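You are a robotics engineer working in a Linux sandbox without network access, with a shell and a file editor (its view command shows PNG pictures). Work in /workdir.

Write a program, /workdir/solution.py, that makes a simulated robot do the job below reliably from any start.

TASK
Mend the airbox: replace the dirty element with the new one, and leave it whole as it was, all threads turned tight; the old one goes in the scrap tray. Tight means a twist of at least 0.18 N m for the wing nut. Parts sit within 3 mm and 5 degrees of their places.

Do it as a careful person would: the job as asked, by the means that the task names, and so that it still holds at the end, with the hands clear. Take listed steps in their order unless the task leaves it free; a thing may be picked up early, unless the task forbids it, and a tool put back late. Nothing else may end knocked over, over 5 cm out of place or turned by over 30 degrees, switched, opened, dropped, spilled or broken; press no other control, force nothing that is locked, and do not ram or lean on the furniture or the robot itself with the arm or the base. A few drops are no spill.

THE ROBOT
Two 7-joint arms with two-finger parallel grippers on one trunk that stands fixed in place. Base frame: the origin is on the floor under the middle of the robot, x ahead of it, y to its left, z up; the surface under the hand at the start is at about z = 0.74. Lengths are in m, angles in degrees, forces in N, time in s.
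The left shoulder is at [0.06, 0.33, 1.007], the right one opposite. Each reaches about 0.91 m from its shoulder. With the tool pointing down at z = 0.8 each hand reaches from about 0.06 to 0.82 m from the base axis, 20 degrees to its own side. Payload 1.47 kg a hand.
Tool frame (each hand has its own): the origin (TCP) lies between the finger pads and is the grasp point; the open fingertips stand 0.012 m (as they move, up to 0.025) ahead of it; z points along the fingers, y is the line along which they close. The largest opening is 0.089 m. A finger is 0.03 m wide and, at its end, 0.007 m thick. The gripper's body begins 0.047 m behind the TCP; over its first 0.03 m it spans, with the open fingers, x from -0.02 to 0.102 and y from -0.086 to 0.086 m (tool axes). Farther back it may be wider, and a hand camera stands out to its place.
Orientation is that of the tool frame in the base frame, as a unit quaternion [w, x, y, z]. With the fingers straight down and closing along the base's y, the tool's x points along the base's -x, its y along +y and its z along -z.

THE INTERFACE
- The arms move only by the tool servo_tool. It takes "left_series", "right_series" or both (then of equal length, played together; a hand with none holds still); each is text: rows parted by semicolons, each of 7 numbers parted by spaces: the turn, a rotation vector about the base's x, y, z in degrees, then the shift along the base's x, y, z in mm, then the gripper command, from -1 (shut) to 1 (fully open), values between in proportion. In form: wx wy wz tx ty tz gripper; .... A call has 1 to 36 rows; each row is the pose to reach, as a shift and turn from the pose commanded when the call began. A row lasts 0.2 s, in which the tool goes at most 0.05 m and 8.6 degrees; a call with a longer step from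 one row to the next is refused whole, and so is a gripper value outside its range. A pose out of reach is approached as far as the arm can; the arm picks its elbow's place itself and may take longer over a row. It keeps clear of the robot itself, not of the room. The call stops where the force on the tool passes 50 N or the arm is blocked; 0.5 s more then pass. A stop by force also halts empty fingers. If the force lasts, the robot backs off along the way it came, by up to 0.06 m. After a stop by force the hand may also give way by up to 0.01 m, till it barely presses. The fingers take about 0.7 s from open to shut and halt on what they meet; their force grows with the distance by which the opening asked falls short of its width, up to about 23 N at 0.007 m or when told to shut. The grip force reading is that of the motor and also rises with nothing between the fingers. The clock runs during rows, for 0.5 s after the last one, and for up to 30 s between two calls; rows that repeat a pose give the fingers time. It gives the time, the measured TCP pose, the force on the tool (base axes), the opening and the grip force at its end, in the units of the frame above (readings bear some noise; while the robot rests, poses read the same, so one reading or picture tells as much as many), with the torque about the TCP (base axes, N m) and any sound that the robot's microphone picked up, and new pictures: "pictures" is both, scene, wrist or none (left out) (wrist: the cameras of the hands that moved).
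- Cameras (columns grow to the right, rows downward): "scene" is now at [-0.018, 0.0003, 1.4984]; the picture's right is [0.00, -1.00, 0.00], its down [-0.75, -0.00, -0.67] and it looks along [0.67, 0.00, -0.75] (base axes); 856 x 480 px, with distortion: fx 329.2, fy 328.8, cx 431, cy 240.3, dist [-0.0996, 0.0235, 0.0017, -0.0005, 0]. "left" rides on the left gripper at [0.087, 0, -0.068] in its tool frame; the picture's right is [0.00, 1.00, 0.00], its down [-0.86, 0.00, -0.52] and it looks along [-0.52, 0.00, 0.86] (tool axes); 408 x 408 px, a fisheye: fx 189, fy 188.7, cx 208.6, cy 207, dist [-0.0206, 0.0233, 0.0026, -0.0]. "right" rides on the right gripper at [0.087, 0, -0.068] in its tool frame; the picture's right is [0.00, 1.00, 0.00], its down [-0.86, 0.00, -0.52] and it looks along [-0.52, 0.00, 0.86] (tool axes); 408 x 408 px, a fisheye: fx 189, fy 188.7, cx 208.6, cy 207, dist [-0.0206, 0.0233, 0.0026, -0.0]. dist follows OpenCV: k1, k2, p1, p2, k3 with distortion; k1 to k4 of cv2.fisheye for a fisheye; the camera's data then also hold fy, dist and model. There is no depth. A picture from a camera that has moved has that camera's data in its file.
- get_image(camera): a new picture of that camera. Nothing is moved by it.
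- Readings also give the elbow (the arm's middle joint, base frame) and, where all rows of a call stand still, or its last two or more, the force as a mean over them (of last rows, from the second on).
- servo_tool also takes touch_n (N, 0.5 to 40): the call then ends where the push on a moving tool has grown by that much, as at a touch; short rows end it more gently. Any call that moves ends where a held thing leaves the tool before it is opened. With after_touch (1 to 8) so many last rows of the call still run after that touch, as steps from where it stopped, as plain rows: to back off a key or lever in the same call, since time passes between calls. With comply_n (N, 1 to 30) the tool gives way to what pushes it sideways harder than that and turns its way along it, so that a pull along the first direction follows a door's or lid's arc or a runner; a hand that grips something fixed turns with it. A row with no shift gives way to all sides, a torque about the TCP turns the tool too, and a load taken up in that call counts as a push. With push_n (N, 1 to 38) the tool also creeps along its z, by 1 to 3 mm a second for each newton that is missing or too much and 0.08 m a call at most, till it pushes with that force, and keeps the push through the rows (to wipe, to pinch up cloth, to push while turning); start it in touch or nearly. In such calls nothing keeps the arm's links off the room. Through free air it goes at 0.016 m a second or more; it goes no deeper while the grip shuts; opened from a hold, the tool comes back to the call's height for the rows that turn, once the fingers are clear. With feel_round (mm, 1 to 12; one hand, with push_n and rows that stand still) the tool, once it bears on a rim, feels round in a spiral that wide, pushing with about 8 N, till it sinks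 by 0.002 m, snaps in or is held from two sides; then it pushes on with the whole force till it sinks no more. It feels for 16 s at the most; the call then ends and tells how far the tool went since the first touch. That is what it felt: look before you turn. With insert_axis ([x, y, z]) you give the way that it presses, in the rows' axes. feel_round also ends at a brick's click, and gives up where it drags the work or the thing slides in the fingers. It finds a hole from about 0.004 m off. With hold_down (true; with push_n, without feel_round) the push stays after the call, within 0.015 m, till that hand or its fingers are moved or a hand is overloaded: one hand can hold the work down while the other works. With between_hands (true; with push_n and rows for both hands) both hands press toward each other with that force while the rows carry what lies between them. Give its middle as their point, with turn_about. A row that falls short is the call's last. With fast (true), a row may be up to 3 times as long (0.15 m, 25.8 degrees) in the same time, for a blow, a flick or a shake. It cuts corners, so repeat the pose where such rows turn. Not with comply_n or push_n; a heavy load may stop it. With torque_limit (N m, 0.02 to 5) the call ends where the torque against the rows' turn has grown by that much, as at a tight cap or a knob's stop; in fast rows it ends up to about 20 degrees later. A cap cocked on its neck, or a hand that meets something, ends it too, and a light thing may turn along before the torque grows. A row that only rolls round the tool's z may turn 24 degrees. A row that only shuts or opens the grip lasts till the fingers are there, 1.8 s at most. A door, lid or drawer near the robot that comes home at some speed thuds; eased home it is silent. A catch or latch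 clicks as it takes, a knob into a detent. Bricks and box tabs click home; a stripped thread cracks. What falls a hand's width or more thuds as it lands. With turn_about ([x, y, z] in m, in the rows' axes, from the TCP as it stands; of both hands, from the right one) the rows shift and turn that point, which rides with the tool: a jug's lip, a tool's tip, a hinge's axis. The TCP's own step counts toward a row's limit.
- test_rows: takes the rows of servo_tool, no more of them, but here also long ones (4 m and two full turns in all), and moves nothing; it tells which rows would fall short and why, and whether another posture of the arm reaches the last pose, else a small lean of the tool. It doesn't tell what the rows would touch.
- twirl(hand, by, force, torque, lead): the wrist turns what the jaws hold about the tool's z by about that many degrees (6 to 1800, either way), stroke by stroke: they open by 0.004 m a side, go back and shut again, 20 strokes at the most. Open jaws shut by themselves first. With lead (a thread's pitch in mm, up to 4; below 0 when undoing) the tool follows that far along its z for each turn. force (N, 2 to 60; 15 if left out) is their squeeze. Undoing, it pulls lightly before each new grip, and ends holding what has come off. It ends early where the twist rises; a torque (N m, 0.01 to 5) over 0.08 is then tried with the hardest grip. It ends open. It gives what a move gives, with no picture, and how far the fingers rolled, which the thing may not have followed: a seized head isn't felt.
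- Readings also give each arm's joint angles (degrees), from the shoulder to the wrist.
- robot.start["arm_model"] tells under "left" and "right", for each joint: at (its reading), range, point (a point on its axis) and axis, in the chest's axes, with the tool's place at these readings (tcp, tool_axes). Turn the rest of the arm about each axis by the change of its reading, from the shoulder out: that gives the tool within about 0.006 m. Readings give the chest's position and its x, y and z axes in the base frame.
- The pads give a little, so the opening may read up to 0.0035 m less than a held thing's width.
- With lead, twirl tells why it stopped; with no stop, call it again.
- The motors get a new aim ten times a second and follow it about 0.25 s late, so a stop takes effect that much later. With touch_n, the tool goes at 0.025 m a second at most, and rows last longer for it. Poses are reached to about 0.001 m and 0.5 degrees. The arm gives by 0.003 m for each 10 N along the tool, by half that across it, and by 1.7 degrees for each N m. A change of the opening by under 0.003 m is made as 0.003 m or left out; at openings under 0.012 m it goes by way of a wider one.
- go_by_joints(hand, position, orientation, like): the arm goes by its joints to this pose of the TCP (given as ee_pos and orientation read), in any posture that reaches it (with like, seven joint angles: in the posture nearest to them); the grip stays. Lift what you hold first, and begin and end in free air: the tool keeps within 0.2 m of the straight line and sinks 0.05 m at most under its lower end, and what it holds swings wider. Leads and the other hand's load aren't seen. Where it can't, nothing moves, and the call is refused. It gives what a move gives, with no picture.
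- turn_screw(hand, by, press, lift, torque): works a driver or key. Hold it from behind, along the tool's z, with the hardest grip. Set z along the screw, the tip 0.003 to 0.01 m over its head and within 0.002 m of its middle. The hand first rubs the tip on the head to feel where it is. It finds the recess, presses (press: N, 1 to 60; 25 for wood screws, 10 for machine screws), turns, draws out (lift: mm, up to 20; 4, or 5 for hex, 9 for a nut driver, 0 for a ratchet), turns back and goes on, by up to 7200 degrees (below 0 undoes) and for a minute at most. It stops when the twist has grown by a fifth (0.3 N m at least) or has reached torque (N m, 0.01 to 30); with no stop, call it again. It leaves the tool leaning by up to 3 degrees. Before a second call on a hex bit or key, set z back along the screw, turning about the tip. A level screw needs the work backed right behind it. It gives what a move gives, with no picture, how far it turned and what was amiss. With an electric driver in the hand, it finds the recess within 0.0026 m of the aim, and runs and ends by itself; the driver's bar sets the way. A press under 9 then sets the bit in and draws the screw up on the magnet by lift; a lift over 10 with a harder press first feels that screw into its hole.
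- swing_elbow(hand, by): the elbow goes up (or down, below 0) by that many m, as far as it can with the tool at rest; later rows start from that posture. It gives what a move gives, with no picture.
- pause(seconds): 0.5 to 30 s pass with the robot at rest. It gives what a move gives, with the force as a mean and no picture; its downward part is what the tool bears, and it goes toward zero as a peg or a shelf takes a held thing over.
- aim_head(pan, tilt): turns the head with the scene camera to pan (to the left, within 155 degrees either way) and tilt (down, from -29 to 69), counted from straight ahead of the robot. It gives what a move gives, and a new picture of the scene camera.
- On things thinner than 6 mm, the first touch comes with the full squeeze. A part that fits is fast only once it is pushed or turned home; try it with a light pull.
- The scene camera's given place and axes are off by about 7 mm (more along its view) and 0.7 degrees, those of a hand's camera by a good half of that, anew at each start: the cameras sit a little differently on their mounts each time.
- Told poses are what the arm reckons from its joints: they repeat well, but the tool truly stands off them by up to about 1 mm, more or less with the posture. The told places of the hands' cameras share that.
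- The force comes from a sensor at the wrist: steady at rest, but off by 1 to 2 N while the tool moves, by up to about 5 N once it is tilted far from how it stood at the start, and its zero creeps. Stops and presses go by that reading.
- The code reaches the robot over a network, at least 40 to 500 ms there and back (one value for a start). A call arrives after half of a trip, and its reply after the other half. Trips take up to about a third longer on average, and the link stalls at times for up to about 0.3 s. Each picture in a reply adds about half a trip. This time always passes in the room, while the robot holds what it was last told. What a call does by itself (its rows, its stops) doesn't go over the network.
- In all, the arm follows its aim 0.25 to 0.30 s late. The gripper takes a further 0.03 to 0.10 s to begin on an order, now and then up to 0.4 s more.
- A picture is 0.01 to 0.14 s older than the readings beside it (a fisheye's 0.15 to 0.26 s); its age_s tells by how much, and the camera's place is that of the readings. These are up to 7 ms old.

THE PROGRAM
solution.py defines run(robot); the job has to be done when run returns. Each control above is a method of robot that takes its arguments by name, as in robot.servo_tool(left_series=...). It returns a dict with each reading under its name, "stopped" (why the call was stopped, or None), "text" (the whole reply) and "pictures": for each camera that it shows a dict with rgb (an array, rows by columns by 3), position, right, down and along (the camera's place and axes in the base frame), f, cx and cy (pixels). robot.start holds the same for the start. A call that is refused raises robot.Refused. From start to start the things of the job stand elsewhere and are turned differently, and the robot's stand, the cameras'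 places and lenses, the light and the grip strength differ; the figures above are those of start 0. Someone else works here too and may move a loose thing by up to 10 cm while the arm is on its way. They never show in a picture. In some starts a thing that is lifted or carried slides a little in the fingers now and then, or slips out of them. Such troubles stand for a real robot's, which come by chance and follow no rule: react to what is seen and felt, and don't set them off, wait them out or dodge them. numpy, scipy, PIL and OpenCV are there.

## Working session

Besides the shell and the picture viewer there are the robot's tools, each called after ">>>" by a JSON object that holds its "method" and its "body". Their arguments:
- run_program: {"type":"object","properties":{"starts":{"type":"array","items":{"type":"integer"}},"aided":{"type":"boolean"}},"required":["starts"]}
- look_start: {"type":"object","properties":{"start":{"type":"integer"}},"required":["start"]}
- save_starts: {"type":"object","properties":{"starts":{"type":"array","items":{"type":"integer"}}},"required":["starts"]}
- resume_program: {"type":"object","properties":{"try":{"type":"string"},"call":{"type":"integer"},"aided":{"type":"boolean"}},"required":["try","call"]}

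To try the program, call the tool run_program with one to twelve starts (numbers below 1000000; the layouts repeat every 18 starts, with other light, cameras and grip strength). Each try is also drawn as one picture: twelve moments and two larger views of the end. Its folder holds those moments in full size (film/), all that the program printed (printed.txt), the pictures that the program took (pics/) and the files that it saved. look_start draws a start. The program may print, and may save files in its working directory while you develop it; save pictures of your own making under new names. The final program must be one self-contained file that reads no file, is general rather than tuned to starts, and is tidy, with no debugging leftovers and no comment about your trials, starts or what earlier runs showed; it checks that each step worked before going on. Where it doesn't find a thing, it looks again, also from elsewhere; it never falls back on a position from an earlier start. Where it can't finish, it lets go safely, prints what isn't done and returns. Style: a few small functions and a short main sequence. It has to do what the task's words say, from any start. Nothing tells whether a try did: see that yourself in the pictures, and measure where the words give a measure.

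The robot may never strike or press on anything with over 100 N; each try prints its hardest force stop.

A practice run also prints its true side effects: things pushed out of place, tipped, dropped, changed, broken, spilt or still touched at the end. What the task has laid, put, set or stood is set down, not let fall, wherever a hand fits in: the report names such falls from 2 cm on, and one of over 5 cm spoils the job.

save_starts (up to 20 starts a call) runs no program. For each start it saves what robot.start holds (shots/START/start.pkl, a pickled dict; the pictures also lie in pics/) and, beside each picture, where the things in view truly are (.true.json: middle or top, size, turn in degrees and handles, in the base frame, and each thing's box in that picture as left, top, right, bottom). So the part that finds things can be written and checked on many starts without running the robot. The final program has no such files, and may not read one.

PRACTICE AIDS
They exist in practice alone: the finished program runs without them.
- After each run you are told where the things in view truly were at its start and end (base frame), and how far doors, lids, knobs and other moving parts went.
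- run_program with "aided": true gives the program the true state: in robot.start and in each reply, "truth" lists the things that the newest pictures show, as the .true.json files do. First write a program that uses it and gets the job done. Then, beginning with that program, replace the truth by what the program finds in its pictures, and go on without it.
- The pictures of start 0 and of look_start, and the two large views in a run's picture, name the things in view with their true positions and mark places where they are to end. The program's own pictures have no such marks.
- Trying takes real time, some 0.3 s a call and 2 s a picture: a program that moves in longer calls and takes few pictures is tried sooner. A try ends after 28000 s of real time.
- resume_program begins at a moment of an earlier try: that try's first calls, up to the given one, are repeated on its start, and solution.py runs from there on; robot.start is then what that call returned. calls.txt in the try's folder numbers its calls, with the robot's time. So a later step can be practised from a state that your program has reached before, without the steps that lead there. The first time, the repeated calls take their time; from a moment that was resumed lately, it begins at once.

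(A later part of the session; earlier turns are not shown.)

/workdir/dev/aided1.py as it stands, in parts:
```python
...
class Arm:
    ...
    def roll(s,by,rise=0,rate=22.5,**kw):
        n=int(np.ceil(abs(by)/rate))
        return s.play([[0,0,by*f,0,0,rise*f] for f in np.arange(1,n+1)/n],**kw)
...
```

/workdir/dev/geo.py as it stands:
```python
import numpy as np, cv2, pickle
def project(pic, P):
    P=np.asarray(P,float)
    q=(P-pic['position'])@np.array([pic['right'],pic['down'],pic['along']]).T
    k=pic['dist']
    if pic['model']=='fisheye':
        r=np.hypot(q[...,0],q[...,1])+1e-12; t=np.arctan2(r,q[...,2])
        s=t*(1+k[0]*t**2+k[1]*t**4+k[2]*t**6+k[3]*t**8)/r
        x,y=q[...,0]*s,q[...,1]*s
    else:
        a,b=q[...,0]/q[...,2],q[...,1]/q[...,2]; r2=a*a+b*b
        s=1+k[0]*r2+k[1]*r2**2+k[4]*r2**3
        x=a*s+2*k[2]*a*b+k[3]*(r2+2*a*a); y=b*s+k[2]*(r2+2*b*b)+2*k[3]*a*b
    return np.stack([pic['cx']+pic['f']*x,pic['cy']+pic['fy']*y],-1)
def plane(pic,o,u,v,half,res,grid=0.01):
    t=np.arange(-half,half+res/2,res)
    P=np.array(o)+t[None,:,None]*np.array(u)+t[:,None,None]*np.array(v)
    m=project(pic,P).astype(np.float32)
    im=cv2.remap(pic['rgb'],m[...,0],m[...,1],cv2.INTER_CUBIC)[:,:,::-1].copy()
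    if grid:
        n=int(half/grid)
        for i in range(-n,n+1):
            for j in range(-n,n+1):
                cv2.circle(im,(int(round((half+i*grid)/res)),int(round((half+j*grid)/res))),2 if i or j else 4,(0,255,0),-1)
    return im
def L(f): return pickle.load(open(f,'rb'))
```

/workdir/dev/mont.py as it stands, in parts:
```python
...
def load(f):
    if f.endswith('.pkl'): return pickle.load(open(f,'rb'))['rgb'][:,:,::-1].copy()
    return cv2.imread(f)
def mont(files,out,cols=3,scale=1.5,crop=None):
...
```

```bash
cd /workdir; for s in 0 2 3 5 7 8; do echo == $s; grep -E 'HELD|SEE' runs/011_start$s/printed.txt | sed -E 's/^([0-9]+) ([lr]) .*HELD (.*) rel (\[[^]]*\]) tilt ([0-9]+) yaw ([0-9]+).*/\3 \4 t\5 y\6/' | uniq | tr '\n' ';' | sed 's/  */ /g; s/airbox //g; s/ element//g; s/wing //g' | cut -c1-2600; echo; done
```

```text
== 0
SEE nut on lid ([0.675, 0.05, 0.862], -30.0, 0);nut [-0. 1. 17.] t0 y90;nut [ 2. -0. 17.] t0 y90;nut [ 1. 0. 17.] t0 y90;nut [ 1. -0. 17.] t0 y90;SEE after nut ([0.505, -0.062, 0.75], 150.0, 0);SEE pre lid ([0.675, 0.05, 0.839], -90.0, 0);SEE at lid ([0.675, 0.05, 0.839], -90.0, 0);lid [-1. 0. 20.] t0 y216;lid [-2. -1. 21.] t1 y216;lid [-1. -0. 21.] t0 y216;lid [-2. -1. 21.] t0 y216;SEE after lid ([0.476, 0.091, 0.752], -89.0, 0);SEE pre dirty ([0.674, 0.051, 0.808], -88.0, 0);SEE at dirty ([0.674, 0.051, 0.808], -88.0, 0);dirty [-1. 58. 27.] t0 y328;SEE tray ([0.695, -0.21, 0.755], -90.0, 0);dirty [-1. 58. 28.] t0 y328;dirty [ 0. 58. 28.] t0 y328;dirty [ 0. 58. 27.] t0 y328;dirty [-1. 58. 28.] t0 y328;SEE after dirty ([0.695, -0.21, 0.768], -87.0, 0);SEE pre new ([0.581, 0.298, 0.764], -45.0, 0);SEE at new ([0.581, 0.298, 0.764], -45.0, 0);new [ 0. -59. 29.] t1 y260;new [ 0. -59. 28.] t0 y260;new [ 1. -59. 28.] t0 y260;new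 [ -0. -59. 28.] t0 y260;new [ 1. -59. 28.] t0 y260;SEE after new ([0.675, 0.049, 0.808], -43.0, 0);SEE pre lid ([0.476, 0.091, 0.752], -89.0, 0);SEE at lid ([0.476, 0.091, 0.752], -89.0, 0);lid [ 1. -0. 23.] t0 y216;lid [ 1. -0. 22.] t0 y216;lid [ 0. 0. 22.] t0 y216;lid [ 1. -0. 20.] t0 y216;SEE after lid ([0.674, 0.05, 0.839], -89.0, 0);SEE pre nut ([0.505, -0.062, 0.75], 150.0, 0);SEE at nut ([0.505, -0.062, 0.75], 150.0, 0);nut [-0. -0. 17.] t0 y90;nut [-1. 0. 17.] t0 y90;nut [-1. 1. 17.] t0 y90;nut [-2. 1. 17.] t1 y90;nut [-1. 1. 17.] t0 y90;nut [-1. 0. 17.] t1 y90;nut [-1. 1. 17.] t0 y90;SEE nut on lid ([0.675, 0.05, 0.861], -26.0, 0);

== 2
SEE nut on lid ([0.575, 0.0, 0.862], -30.0, 0);nut [ 1. 0. 18.] t0 y90;nut [ 1. -0. 18.] t0 y90;nut [ 0. -0. 18.] t1 y90;nut [ 0. 0. 18.] t0 y90;nut [ 1. 0. 17.] t0 y90;SEE after nut ([0.404, -0.11, 0.75], 150.0, 0);SEE pre lid ([0.575, 0.0, 0.839], -90.0, 0);SEE at lid ([0.575, 0.0, 0.839], -90.0, 0);lid [-0. 0. 23.] t0 y215;lid [ 0. 0. 24.] t0 y215;lid [ 1. 0. 23.] t0 y216;lid [ 1. 1. 23.] t0 y216;SEE after lid ([0.375, 0.04, 0.752], -89.0, 0);SEE pre dirty ([0.575, 0.0, 0.808], -90.0, 0);SEE at dirty ([0.575, 0.0, 0.808], -90.0, 0);dirty [ 0. 58. 27.] t1 y326;SEE tray ([0.595, -0.26, 0.755], -90.0, 0);dirty [ 0. 59. 27.] t0 y326;dirty [-0. 58. 27.] t1 y326;dirty [ 0. 59. 27.] t1 y326;dirty [ 0. 59. 27.] t0 y326;SEE after dirty ([0.595, -0.26, 0.768], -89.0, 0);SEE pre new ([0.621, 0.195, 0.764], -143.0, 0);SEE at new ([0.621, 0.195, 0.764], -143.0, 0);new [ 1. -59. 27.] t0 y160;new [ 1. -59. 26.] t1 y160;new [ 1. -59. 26.] t0 y160;new [ 1. -59. 27.] t0 y161;new [ 0. -58. 27.] t0 y160;SEE after new ([0.574, 0.0, 0.808], -143.0, 0);SEE pre lid ([0.375, 0.04, 0.752], -89.0, 0);SEE at lid ([0.375, 0.04, 0.752], -89.0, 0);lid [ 1.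 0. 23.] t0 y216;lid [ 1. 0. 24.] t0 y216;lid [ 1. 1. 23.] t0 y216;lid [ 1. 1. 24.] t0 y216;lid [ 1. 1. 23.] t0 y216;SEE after lid ([0.574, 0.0, 0.839], -89.0, 0);SEE pre nut ([0.404, -0.11, 0.75], 150.0, 0);SEE at nut ([0.404, -0.11, 0.75], 150.0, 0);nut [ 1. 0. 17.] t1 y90;nut [ 1. -0. 18.] t0 y90;nut [ 0. -1. 17.] t0 y90;SEE nut on lid ([0.575, 0.0, 0.862], 23.0, 0);

== 3
SEE nut on lid ([0.575, 0.1, 0.862], -30.0, 0);nut [-0. 1. 18.] t0 y91;nut [ 0. -0. 17.] t1 y91;nut [ 0. -0. 18.] t1 y91;nut [-0. 0. 17.] t0 y91;nut [-0. 0. 18.] t1 y91;nut [ 0. 0. 17.] t1 y91;SEE after nut ([0.405, -0.011, 0.75], 151.0, 0);SEE pre lid ([0.575, 0.1, 0.839], -90.0, 0);SEE at lid ([0.575, 0.1, 0.839], -90.0, 0);lid [ 1. 0. 23.] t1 y215;lid [ 1. -1. 23.] t0 y215;lid [-0. -2. 43.] t0 y216;lid [-0. -1. 37.] t0 y216;SEE LOST lid ([0.377, 0.139, 0.752], -89.0, 0);SEE pre lid ([0.377, 0.139, 0.752], -89.0, 0);SEE at lid ([0.377, 0.139, 0.752], -89.0, 0);lid [ 0. 0. 23.] t0 y216;lid [-0. -0. 23.] t0 y216;lid [-0. -0. 22.] t0 y216;lid [ 0. 0. 23.] t0 y216;SEE after lid ([0.375, 0.14, 0.752], -89.0, 0);SEE pre dirty ([0.575, 0.1, 0.808], -90.0, 0);SEE at dirty ([0.575, 0.1, 0.808], -90.0, 0);dirty [ 0. 59. 27.] t0 y325;SEE tray ([0.595, -0.16, 0.755], -90.0, 0);dirty [ 0. 58. 27.] t1 y325;dirty [ 0. 58. 31.] t1 y326;dirty [ 0. 58. 31.] t0 y326;SEE after dirty ([0.595, -0.16, 0.768], -89.0, 0);SEE pre new ([0.702, 0.337, 0.764], 47.0, 0);SEE at new ([0.702, 0.337, 0.764], 47.0, 0);new [ -0. -59. 28.] t1 y352;new [ -0. -59. 28.] t1 y350;new [ 0. -59. 28.] t0 y350;new [ 1. -58. 28.] t0 y350;new [ -0. -59. 28.] t1 y350;SEE after new ([0.574, 0.101, 0.808], 46.0, 0);SEE pre lid ([0.375, 0.14, 0.752], -89.0, 0);SEE at lid ([0.375, 0.14, 0.752], -89.0, 0);lid [ 1. -0. 22.] t0 y216;lid [ 0. -1. 23.] t0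 y216;lid [ 0. 0. 23.] t0 y216;lid [ 0. -1. 22.] t0 y216;SEE after lid ([0.576, 0.1, 0.839], -90.0, 0);SEE pre nut ([0.405, -0.011, 0.75], 151.0, 0);SEE at nut ([0.405, -0.011, 0.75], 151.0, 0);nut [ 0. 0. 19.] t1 y90;nut [-1. -0. 19.] t1 y90;nut [-1. 0. 19.] t1 y90;nut [-0. 0. 19.] t0 y90;nut [-0. -0. 18.] t0 y90;nut [-0. 0. 20.] t0 y90;nut [-1. 0. 19.] t1 y90;SEE nut on lid ([0.575, 0.1, 0.862], -31.0, 0);

== 5
SEE nut on lid ([0.575, -0.1, 0.862], -30.0, 0);nut [ 1. 1. 17.] t0 y90;nut [ 0. 0. 17.] t0 y89;nut [-0. -0. 18.] t0 y89;nut [ 0. 1. 18.] t0 y89;nut [ 0. 1. 17.] t1 y89;nut [-0. -0. 17.] t0 y89;SEE after nut ([0.405, 0.01, 0.75], 29.0, 0);SEE pre lid ([0.575, -0.1, 0.839], -90.0, 0);SEE at lid ([0.575, -0.1, 0.839], -90.0, 0);lid [-1. -0. 23.] t0 y325;lid [-1. -0. 24.] t0 y325;lid [-1. -0. 23.] t0 y325;SEE after lid ([0.375, -0.141, 0.752], -90.0, 0);SEE pre dirty ([0.575, -0.1, 0.808], -90.0, 0);SEE at dirty ([0.575, -0.1, 0.808], -90.0, 0);dirty [-0. 58. 26.] t0 y325;SEE tray ([0.595, -0.36, 0.755], -90.0, 0);dirty [-0. 58. 27.] t0 y325;dirty [ 0. 58. 26.] t0 y325;dirty [ 0. 58. 27.] t0 y325;dirty [-0. 58. 27.] t0 y325;SEE after dirty ([0.595, -0.361, 0.768], -90.0, 0);SEE pre new ([0.569, 0.103, 0.764], -56.0, 0);SEE at new ([0.569, 0.103, 0.764], -56.0, 0);new [ 0. -60. 27.] t0 y249;new [ 1. -60. 26.] t0 y249;new [ 1. -60. 27.] t0 y249;new [ 1. -60. 26.] t0 y249;SEE after new ([0.574, -0.1, 0.808], -56.0, 0);SEE pre lid ([0.375, -0.141, 0.752], -90.0, 0);SEE at lid ([0.375, -0.141, 0.752], -90.0, 0);lid [-0. -0. 22.] t0 y325;lid [-0. -0. 23.] t0 y324;lid [-0. -0. 22.] t1 y324;lid [-1. 0. 22.] t0 y324;lid [ 0. 0. 21.] t0 y324;SEE after lid ([0.575, -0.099, 0.839], -92.0, 0);SEE pre nut ([0.405, 0.01, 0.75], 29.0, 0);SEE at nut ([0.405, 0.01, 0.75], 29.0, 0);nut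 [ 0. -0. 18.] t0 y90;nut [ 0. 0. 18.] t0 y91;nut [-0. 0. 18.] t0 y91;nut [-0. -0. 17.] t0 y91;nut [ 0. 0. 18.] t0 y91;nut [ 0. 1. 17.] t1 y91;SEE nut on lid ([0.575, -0.1, 0.861], 19.0, 0);

== 7
SEE nut on lid ([0.625, 0.05, 0.862], -30.0, 0);nut [-1. -0. 17.] t0 y92;nut [-0. -0. 17.] t0 y92;nut [ 1. -0. 17.] t0 y92;nut [ 0. 0. 17.] t0 y92;nut [ 1. -1. 18.] t0 y92;nut [ 0. 0. 17.] t0 y92;SEE after nut ([0.455, -0.061, 0.75], 152.0, 0);SEE pre lid ([0.625, 0.05, 0.839], -90.0, 0);SEE at lid ([0.625, 0.05, 0.839], -90.0, 0);lid [ 1. 0. 23.] t0 y215;lid [ 0. 0. 23.] t0 y215;lid [ 1. -0. 23.] t0 y215;lid [-0. -1. 22.] t0 y216;SEE after lid ([0.426, 0.09, 0.752], -89.0, 0);SEE pre dirty ([0.625, 0.05, 0.808], -90.0, 0);SEE at dirty ([0.625, 0.05, 0.808], -90.0, 0);dirty [-0. 58. 27.] t0 y325;SEE tray ([0.645, -0.21, 0.755], -90.0, 0);dirty [ 0. 58. 28.] t0 y325;dirty [-0. 58. 27.] t0 y325;dirty [ 0. 58. 28.] t0 y325;dirty [ 1. 58. 27.] t0 y325;SEE after dirty ([0.644, -0.21, 0.768], -90.0, 0);SEE pre new ([0.594, 0.281, 0.764], -97.0, 0);SEE at new ([0.594, 0.281, 0.764], -97.0, 0);new [ 2. -59. 27.] t1 y206;new [ 2. -59. 27.] t0 y206;new [ 2. -59. 28.] t0 y206;new [ 2. -59. 27.] t0 y206;SEE after new ([0.626, 0.05, 0.808], -98.0, 0);SEE pre lid ([0.426, 0.09, 0.752], -89.0, 0);SEE at lid ([0.426, 0.09, 0.752], -89.0, 0);lid [ 0. -0. 22.] t1 y216;lid [ 1. -0. 24.] t0 y216;lid [ 1. 0. 23.] t1 y216;lid [ 1. -0. 23.] t0 y216;lid [ 1. 0. 23.] t0 y216;SEE after lid ([0.624, 0.05, 0.839], -89.0, 0);SEE pre nut ([0.455, -0.061, 0.75], 152.0, 0);SEE at nut ([0.455, -0.061, 0.75], 152.0, 0);nut [ 0. 0. 18.] t0 y90;nut [-2. -1. 17.] t0 y90;nut [-1. -0. 17.] t0 y90;nut [-1. -1. 17.] t1 y90;nut [-1. -0. 18.] t0 y90;SEE nut on lid ([0.625, 0.05, 0.861], -27.0, 0);

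== 8
SEE nut on lid ([0.675, 0.1, 0.862], -30.0, 0);nut [ 1. -0. 18.] t0 y92;nut [ 0. 0. 18.] t0 y92;nut [-0. 0. 17.] t0 y92;nut [ 0. 0. 17.] t0 y92;SEE after nut ([0.505, -0.01, 0.75], 152.0, 0);SEE pre lid ([0.675, 0.1, 0.839], -90.0, 0);SEE at lid ([0.675, 0.1, 0.839], -90.0, 0);lid [-1. 1. 23.] t1 y215;lid [-1. 0. 24.] t1 y215;lid [ 0. 1. 24.] t0 y215;lid [-1. 0. 24.] t0 y215;SEE after lid ([0.475, 0.14, 0.752], -90.0, 0);SEE pre dirty ([0.675, 0.1, 0.808], -90.0, 0);SEE at dirty ([0.675, 0.1, 0.808], -90.0, 0);dirty [-1. 58. 27.] t0 y324;SEE tray ([0.695, -0.16, 0.755], -90.0, 0);dirty [-1. 59. 27.] t0 y324;dirty [-0. 58. 27.] t0 y324;dirty [-1. 58. 27.] t0 y324;SEE after dirty ([0.695, -0.162, 0.768], -91.0, 0);SEE pre new ([0.729, 0.397, 0.764], -30.0, 0);SEE at new ([0.729, 0.397, 0.764], -30.0, 0);new [ 1. -58. 26.] t0 y274;new [ 1. -59. 27.] t0 y274;new [ 0. -58. 27.] t0 y274;new [ 1. -58. 27.] t0 y274;new [ 1. -59. 27.] t0 y273;SEE after new ([0.676, 0.1, 0.808], -30.0, 0);SEE pre lid ([0.475, 0.14, 0.752], -90.0, 0);SEE at lid ([0.493, 0.215, 0.752], -89.0, 0);lid [-73. 28. 178.] t0 y216;SEE LOST lid ([0.493, 0.215, 0.752], -89.0, 0);SEE pre lid ([0.493, 0.215, 0.752], -89.0, 0);SEE at lid ([0.493, 0.215, 0.752], -89.0, 0);lid [ 1. 1. 23.] t0 y216;lid [ 0. 1. 22.] t0 y216;lid [ 0. 1. 23.] t0 y216;lid [ 1. 1. 23.] t0 y216;lid [ 0. -0. 22.] t0 y216;SEE after lid ([0.675, 0.099, 0.839], -89.0, 0);SEE pre nut ([0.505, -0.01, 0.75], 152.0, 0);SEE at nut ([0.505, -0.01, 0.75], 152.0, 0);nut [-0. 1. 18.] t0 y90;nut [ 2. -0. 17.] t1 y90;nut [ 1. -0. 17.] t1 y90;nut [ 2. -0. 17.] t1 y90;nut [ 1. -0. 18.] t1 y90;nut [ 1. -0. 18.] t0 y90;nut [ 1. -0. 17.] t0 y90;SEE nut on lid ([0.675, 0.1, 0.863], -27.0, 0);
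```

```bash
cd /workdir; cat > dev/data.py <<'E'
import pickle,glob,numpy as np
def pics(tagf=None,runs='011'):
    for f in sorted(glob.glob(f'/workdir/runs/{runs}_start*/data.pkl')):
        P,_=pickle.load(open(f,'rb'))
        for i,p in enumerate(P):
            if tagf is None or tagf(p['tag']): p['run']=f.split('/')[-2]; p['i']=i; yield p
def truth(p,name):
    for t in p.get('truth') or []:
        if t['name']==name and 'centre' in t: return t
E
python3 - <<'E'
import sys; sys.path.insert(0,'dev')
from data import *; from mont import mont; import cv2, json, glob
sz={}
for f in glob.glob('shots/*/**/*scene*.true.json',recursive=True):
    d=json.load(open(f)); d=d if isinstance(d,list) else d.get('things',d)
    for t in d:
        if isinstance(t,dict) and 'name' in t: sz.setdefault(t['name'],set()).add(str(t.get('size')))
print(sz)
ims=[]
for p in pics(lambda t:t in('after wing nut',)):
    ims.append(p['rgb'][:,:,::-1].copy()); print(p['run'],p['tcp'],p['opening'])
P=[p for p in pics() if p['run'].endswith('t3')]
print([(p['i'],p['tag']) for p in P])
mont(ims,'dev/m.png',3,1.2)
E
```

```text
{'new element': {'[0.14, 0.14, 0.048]'}, 'airbox lid': {'[0.152, 0.152, 0.024]'}, 'wing nut': {'[0.038, 0.022, 0.021]'}, 'dirty element': {'[0.14, 0.14, 0.048]'}, 'scrap tray': {'[0.2, 0.2, 0.03]', '[0.188, 0.188]'}, 'leaflet': {'[0.42, 0.193, 0.265]'}}
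011_start0 [ 0.5047 -0.0599  0.9304] 0.0556
011_start2 [ 0.4055 -0.1095  0.9305] 0.0557
011_start3 [ 0.4048 -0.0104  0.9301] 0.0555
011_start5 [0.4051 0.0097 0.9301] 0.0557
011_start7 [ 0.4551 -0.0604  0.9303] 0.0557
011_start8 [ 0.5055 -0.0103  0.9299] 0.0557
[(0, 'scene'), (1, 'cal'), (2, 'cal'), (3, 'cal'), (4, 'cal'), (5, 'cal'), (6, 'cal'), (7, 'cal'), (8, 'cal'), (9, 'cal'), (10, 'cal'), (11, 'nut on lid'), (12, 'held wing nut'), (13, 'held wing nut'), (14, 'held wing nut'), (15, 'held wing nut'), (16, 'after wing nut'), (17, 'pre airbox lid'), (18, 'at airbox lid'), (19, 'held airbox lid'), (20, 'held airbox lid'), (21, 'held airbox lid'), (22, 'LOST airbox lid'), (23, 'pre airbox lid'), (24, 'at airbox lid'), (25, 'held airbox lid'), (26, 'held airbox lid'), (27, 'held airbox lid'), (28, 'after airbox lid'), (29, 'pre dirty element'), (30, 'at dirty element'), (31, 'tray'), (32, 'held dirty element'), (33, 'held dirty element'), (34, 'held dirty element'), (35, 'after dirty element'), (36, 'pre new element'), (37, 'at new element'), (38, 'held new element'), (39, 'held new element'), (40, 'held new element'), (41, 'after new element'), (42, 'pre airbox lid'), (43, 'at airbox lid'), (44, 'held airbox lid'), (45, 'held airbox lid'), (46, 'held airbox lid'), (47, 'after airbox lid'), (48, 'pre wing nut'), (49, 'pre wing nut'), (50, 'at wing nut'), (51, 'held wing nut'), (52, 'held wing nut'), (53, 'held wing nut'), (54, 'nut on lid'), (55, 'end')]
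```

View /workdir/dev/m.png

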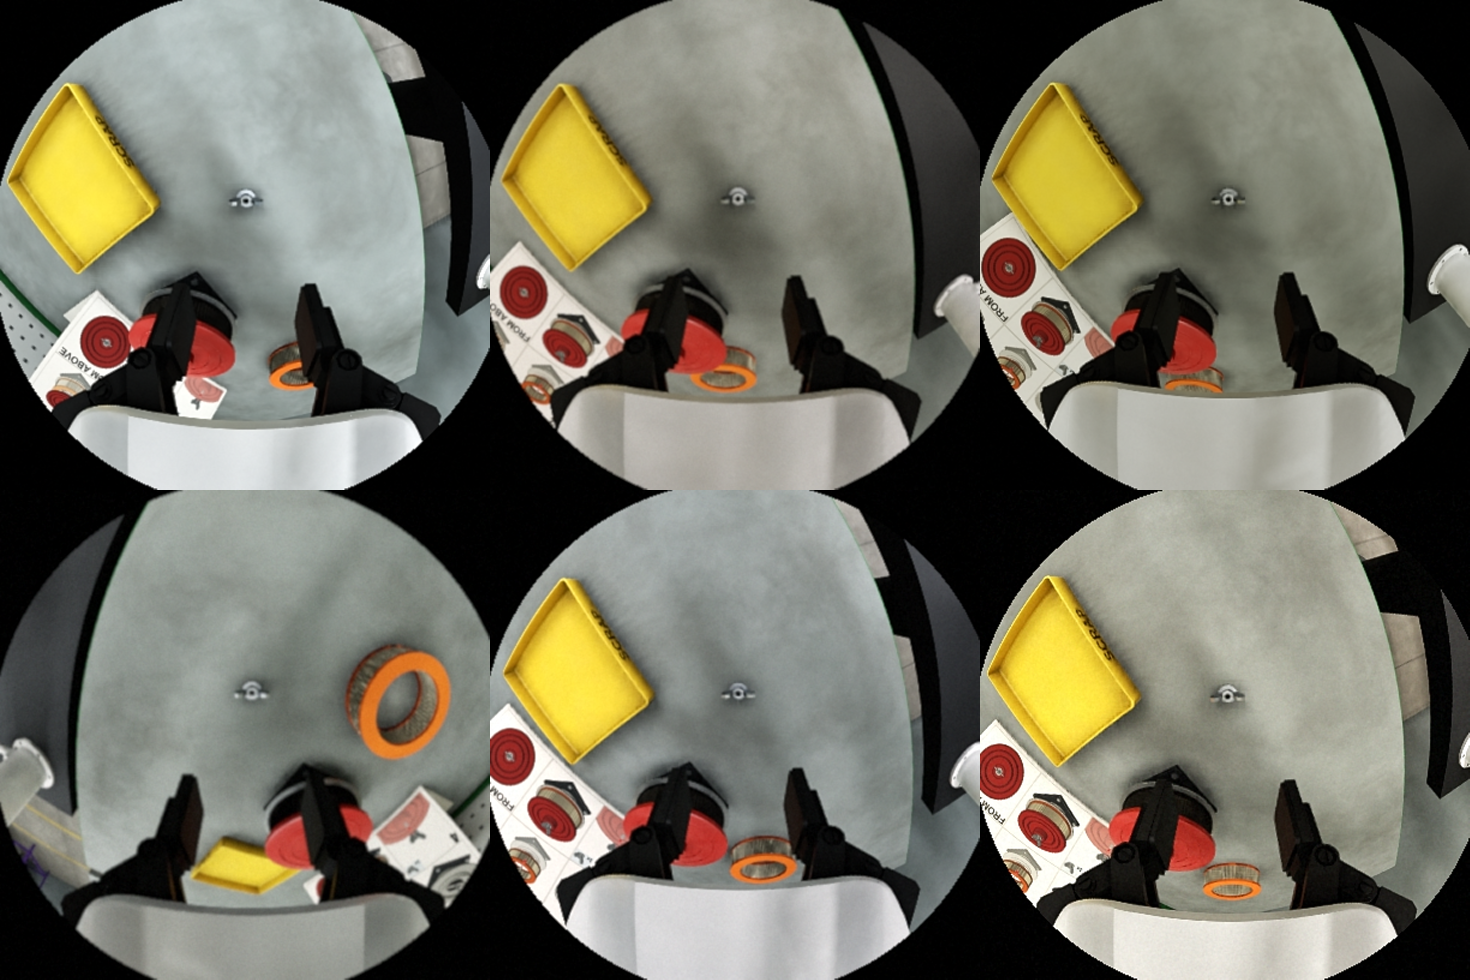

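```bash
cd /workdir; python3 - <<'E'
import sys; sys.path.insert(0,'dev')
from data import *; from mont import mont; import cv2
from geo import plane
ims=[]
for tag in ('after wing nut','pre wing nut','at wing nut','nut on lid'):
    seen=set()
    for p in pics(lambda t:t==tag):
        if p['run'][-1] in '16' : continue
        if p['run'] in seen: continue
        seen.add(p['run']); t=truth(p,'wing nut'); c=np.array(t['centre'])
        x=np.array(p['right']); x[2]=0; x/=np.linalg.norm(x)
        ims.append(plane(p,c,x,np.cross(x,[0,0,1]),.036,.0003,0))
mont(ims,'dev/m.png',6,1)
P=[p for p in pics() if p['run'].endswith('t5')]
sel=[p for p in P if p['tag'] in('pre airbox lid','at airbox lid','pre dirty element','at dirty element','tray','after dirty element','pre new element','at new element','after new element','after airbox lid')]
sel+= [[p for p in P if p['tag']==t][-1] for t in ('held dirty element','held new element','held airbox lid')]
ims=[]
for p in sel[:15]:
    im=p['rgb'][:,:,::-1].copy(); cv2.putText(im,p['tag'],(5,15),0,.6,(0,255,255),1); ims.append(im)
ims=ims[:13]
for p in sel[-3:]:
    im=p['rgb'][:,:,::-1].copy(); cv2.putText(im,p['tag'],(5,15),0,.6,(0,255,255),1); ims.append(im)
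mont(ims,'dev/m2.png',4,.9)
E
```

```text
(no output)
```

View /workdir/dev/m.png

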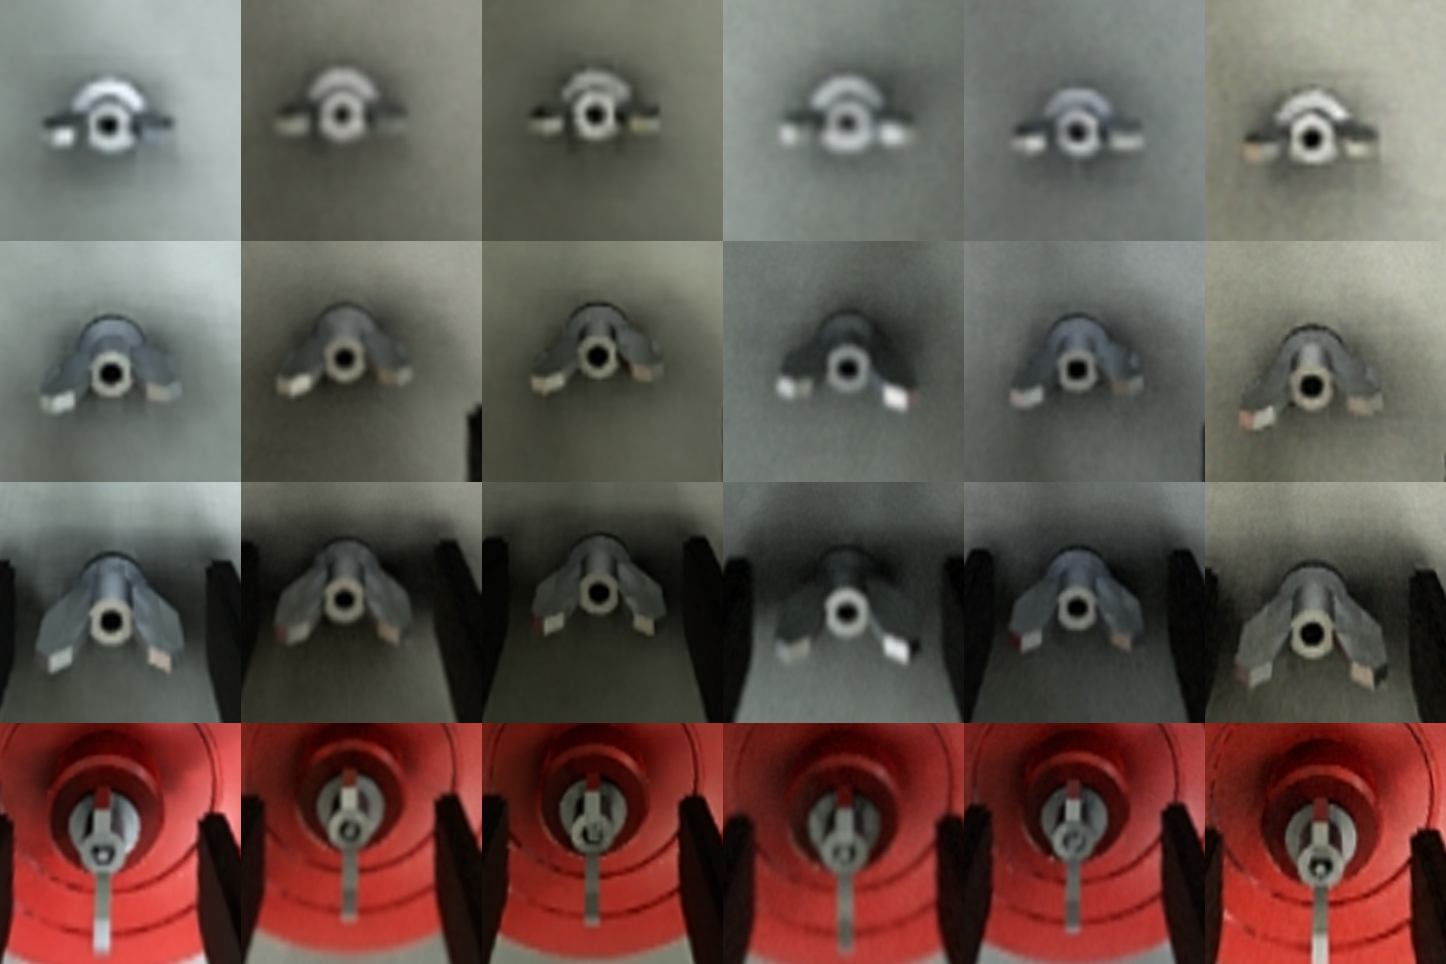

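View /workdir/dev/m2.png

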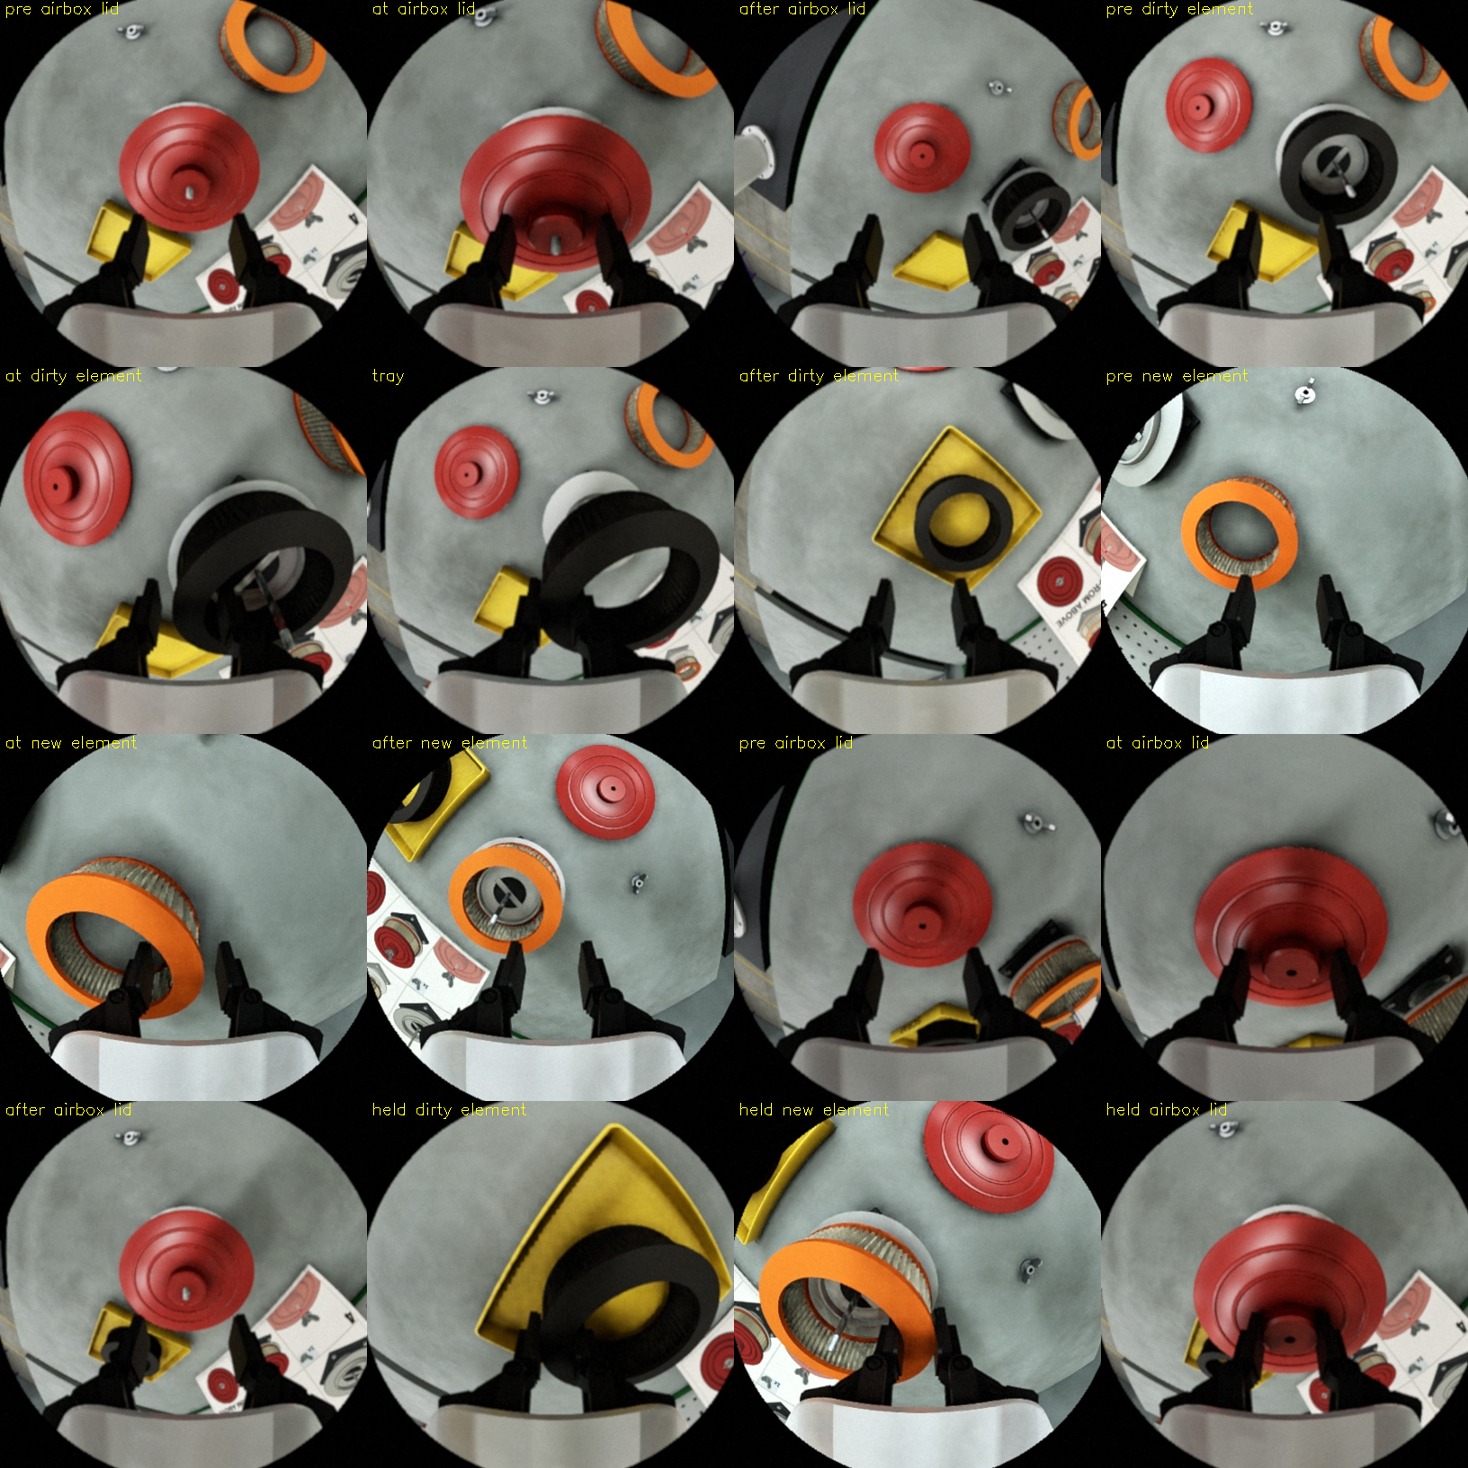

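```bash
cd /workdir; ls runs/011_start3; cat > dev/v2.py <<'E'
from collections import namedtuple

import cv2
import numpy as np
from scipy.ndimage import gaussian_filter, gaussian_filter1d, map_coordinates
from scipy.optimize import least_squares
from scipy.spatial.transform import Rotation

UP = np.array([0, 0, 1.0])
Seen = namedtuple("Seen", "at score")


def heading(angle):
    angle = np.radians(angle)
    return np.stack([np.cos(angle), np.sin(angle), 0 * angle], -1)


class View:
    def __init__(self, picture, mount=np.zeros(6)):
        told = np.array([picture["right"], picture["down"], picture["along"]])
        self.picture, self.rgb = picture, picture["rgb"].astype(np.float32)
        self.origin = picture["position"] + mount[:3] @ told
        self.axes = Rotation.from_rotvec(mount[3:]).as_matrix() @ told

    def project(self, points):
        p, k = self.picture, self.picture["dist"]
        q = (points - self.origin) @ self.axes.T
        off = np.hypot(q[..., 0], q[..., 1]) + 1e-12
        angle = np.arctan2(off, q[..., 2])
        if p["model"] == "fisheye":
            xy = q[..., :2] * (angle * np.polyval([*k[::-1], 1], angle**2) / off)[..., None]
        else:
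            r = np.tan(np.minimum(angle, 1.2))[..., None]
            xy = q[..., :2] * r / off[..., None]
            skew = np.array([k[3], k[2]])
            xy = xy * (np.polyval([k[4], k[1], k[0], 1], r**2) + 2 * (xy @ skew)[..., None]) + skew * r**2
        return xy * [p["f"], p["fy"]] + [p["cx"], p["cy"]]

    def coloured(self, hues):
        hue, saturation, value = cv2.split(cv2.cvtColor(cv2.GaussianBlur(self.rgb, (3, 3), 0), cv2.COLOR_RGB2HSV))
        if hues is None:
            return (value < 0.35 * np.percentile(value, 75)).astype(np.float32)
        return (((hue - hues[0]) % 360 < hues[1] - hues[0]) & (saturation > 0.5) & (value > 35)).astype(np.float32)


def sample(image, pixels):
    return map_coordinates(image, [pixels[..., 1], pixels[..., 0]], order=1)


def grid(half, step):
    ticks = np.arange(-round(half / step), round(half / step) + 1) * step
    return np.stack(np.meshgrid(ticks, ticks, [0], indexing="ij"), -1)[:, :, 0]


def match(view, hues, outlines, around, reach, heights):
    """Best place for one of the outlines, as (score, middle, index of the outline)"""
    mask, n, best = view.coloured(hues), len(outlines[0]) // 2, (0, around, 0)
    for z in heights:
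        points = grid(reach + n * 0.003, 0.003) + [*around[:2], z]
        plan = sample(mask, view.project(points))
        for index, inside in enumerate(outlines):
            fit = cv2.matchTemplate(plan, np.float32(inside / inside.sum() - ~inside / (~inside).sum()), cv2.TM_CCORR)
            i, j = np.unravel_index(fit.argmax(), fit.shape)
            if fit[i, j] > best[0]:
                best = fit[i, j], points[i + n, j + n], index
    return best


Round = namedtuple("Round", "name hues inner outer skirt")
LID = Round("airbox lid", (-15, 13), 0, 0.076, .008)
NEW = Round("new element", (13, 38), 0.048, 0.07, .004)
OLD = Round("dirty element", None, 0.048, 0.07, .048)


def ring_outline(part):
    r = np.linalg.norm(grid(part.outer + 0.012, 0.003), axis=-1)
    return [(r >= part.inner) & (r <= part.outer)]


def square_outlines():
    return [np.maximum(abs(grid(0.15, 0.003) @ heading(a)), abs(grid(0.15, 0.003) @ heading(a + 90))) < 0.1 for a in range(0, 90, 5)]


def rim(pose, radius, drop, angles):
    turn = Rotation.from_rotvec([*pose[3:], 0])
    return pose[:3] + turn.apply(radius * heading(angles) - drop * UP)


def rim_edges(view, part, pose, reach):
    """Edge pixels"""
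    image = -view.rgb.max(2) if part.hues is None else view.rgb[..., 0] - view.rgb[..., 1]
    angles, steps, found = np.arange(0, 360, 3.0), np.arange(-reach, reach + 0.1, 0.25), []
    for radius, side in [(part.outer, 1), (part.inner, -1)][: 1 + (part.inner > 0)]:
        facing = side * ((view.origin - rim(pose, radius, 0, angles)) * heading(angles)).sum(1) > 0
        points = rim(pose, radius, part.skirt * facing[:, None], angles)
        pixels = view.project(points)
        along = np.roll(pixels, 1, 0) - np.roll(pixels, -1, 0)
        along = view.project(points + 0.001 * heading(angles + 90)) - pixels
        normal = side * along[:, ::-1] * [-1, 1] / np.linalg.norm(along, axis=1, keepdims=True)
        profile = sample(image, pixels[:, None] + steps[:, None] * normal[:, None])
        fall = -4 * gaussian_filter1d(profile, 3, order=1, mode="nearest")
        peak = fall.argmax(1)
        good = (fall.max(1) > 6) & (peak > 0) & (peak < len(steps) - 1)
        local = radius * heading(angles) - part.skirt * facing[:, None] * UP
        found.append(np.c_[local, pixels + steps[peak, None] * normal, normal][good])
    return np.vstack(found)


def misfit(view, pose, edges):
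    points = pose[:3] + edges[:, :3] @ Rotation.from_rotvec([*pose[3:], 0]).as_matrix().T
    return ((view.project(points) - edges[:, 3:5]) * edges[:, 5:]).sum(1)


def fit_rim(view, part, middle):
    pose = np.r_[middle, 0, 0]
    for reach in (10, 6, 3, 3):
        edges = rim_edges(view, part, pose, reach)
        pose = least_squares(lambda p: np.r_[misfit(view, p, edges), (p[:3] - middle) / 0.02, p[3:] / 0.05], pose, loss="cauchy", f_scale=reach / 6, x_scale=[.001]*3+[.01]*2).x
    return pose, (abs(misfit(view, pose, edges)) < 0.7).sum() / (240 if part.inner else 120)


def calibrate(pictures, top):
    start = np.mean([match(View(p), LID.hues, ring_outline(LID), top, 0.04, [top[2]])[1] for p in pictures], 0)
    x = np.r_[np.zeros(6), start[:2]]
    pose = lambda x: np.r_[x[6:], top[2], 0, 0]
    for reach in (14, 7, 3, 3):
        edges = [rim_edges(View(p, x[:6]), LID, pose(x), reach) for p in pictures]
        errors = lambda x: np.concatenate([misfit(View(p, x[:6]), pose(x), e) for p, e in zip(pictures, edges)])
        x = least_squares(lambda x: np.r_[errors(x), x[:3] / 0.01, x[3:6] / 0.01], x, loss="cauchy", f_scale=reach / 6, x_scale=0.001).x
    return x[:6], pose(x)[:3], (abs(errors(x)) < 0.7).sum() / (120 * len(pictures)), np.median(abs(errors(x)))
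E
cat > dev/test_cal.py <<'E'
import sys,time; sys.path.insert(0,'/workdir/dev')
from data import *; from v2 import *
np.set_printoptions(precision=1,suppress=True,linewidth=200)
G={}
for p in pics(lambda t:t=='cal'): G.setdefault((p['run'],p['arm']),[]).append(p)
M={}
for k,P in G.items():
    c=np.array(truth(P[0],'airbox lid')['centre']); t=time.time()
    m,top,q,med=calibrate(P,np.r_[c[:2]+[.01,-.01],.835]); M[k]=m
    print(k,m[:3]*1000,np.degrees(m[3:]),(top-c)[:2]*1000,'q %.2f med %.2f t %.1f'%(q,med,time.time()-t))
pickle.dump(M,open('/workdir/dev/mounts.pkl','wb'))
E
python3 dev/test_cal.py
```

```text
calls.txt
data.pkl
film
film.png
pics
printed.txt
solution.py
('011_start0', 'right') [ 2.2  2.1 -5.4] [ 0.  -0.1 -0. ] [0.8 1.2] q 0.89 med 0.24 t 0.2
('011_start0', 'left') [ 2.4 -2.1  1.3] [ 0.7 -0.3 -0.1] [0.3 2.1] q 0.98 med 0.01 t 0.1
('011_start1', 'left') [ 2.   3.6 -2.3] [ 0.4 -0.   0.1] [-0.1 -1.4] q 0.93 med 0.25 t 0.2
('011_start1', 'right') [ 0.7 -1.1 -2.5] [ 0.1 -0.6 -0. ] [-0.8  0.2] q 0.97 med 0.24 t 0.2
('011_start2', 'right') [  1.8  -0.3 -10. ] [ 0.3 -0.3 -0.1] [-0.1 -0.4] q 1.00 med 0.01 t 0.1
('011_start2', 'left') [ 3.8  1.  -4.5] [ 0.5 -0.1 -0. ] [ 1.  -0.7] q 0.97 med 0.23 t 0.1
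('011_start3', 'right') [ 5.7 -0.2 -0.8] [ 0.5  0.6 -0. ] [0.8 0. ] q 0.91 med 0.25 t 0.2
('011_start3', 'left') [ 1.   3.2 -4.2] [ 0.1 -0.4 -0.1] [-0.4  1. ] q 1.00 med 0.01 t 0.2
('011_start5', 'left') [ 2.3  1.  -0.7] [ 0.2 -0.2 -0.2] [-0.1  1.8] q 0.99 med 0.24 t 0.2
('011_start5', 'right') [-0.9 -1.6  0.2] [ 0.3 -0.  -0.1] [0.4 0.2] q 0.96 med 0.24 t 0.1
('011_start6', 'right') [-0.9 -2.2 -3.8] [0.1 0.1 0.1] [0.8 0.5] q 0.92 med 0.01 t 0.1
('011_start6', 'left') [-0.2  5.8 -3.1] [-0.  -0.9 -0.1] [ 1.1 -0. ] q 1.00 med 0.01 t 0.2
('011_start7', 'right') [-2.4 -0.9 -4.6] [ 0.5 -0.1 -0.1] [ 0.3 -0.2] q 0.98 med 0.02 t 0.2
('011_start7', 'left') [ 1.9  0.2 -7.8] [ 0.1 -0.1 -0.1] [0.2 1.5] q 0.99 med 0.00 t 0.1
('011_start8', 'right') [ 2.2  1.4 -1.2] [0.2 0.  0. ] [-0.5  1. ] q 0.93 med 0.24 t 0.2
('011_start8', 'left') [ 2.4 -3.5  0.2] [-0.6 -0.  -0. ] [ 1.  -1.9] q 0.99 med 0.25 t 0.2
```

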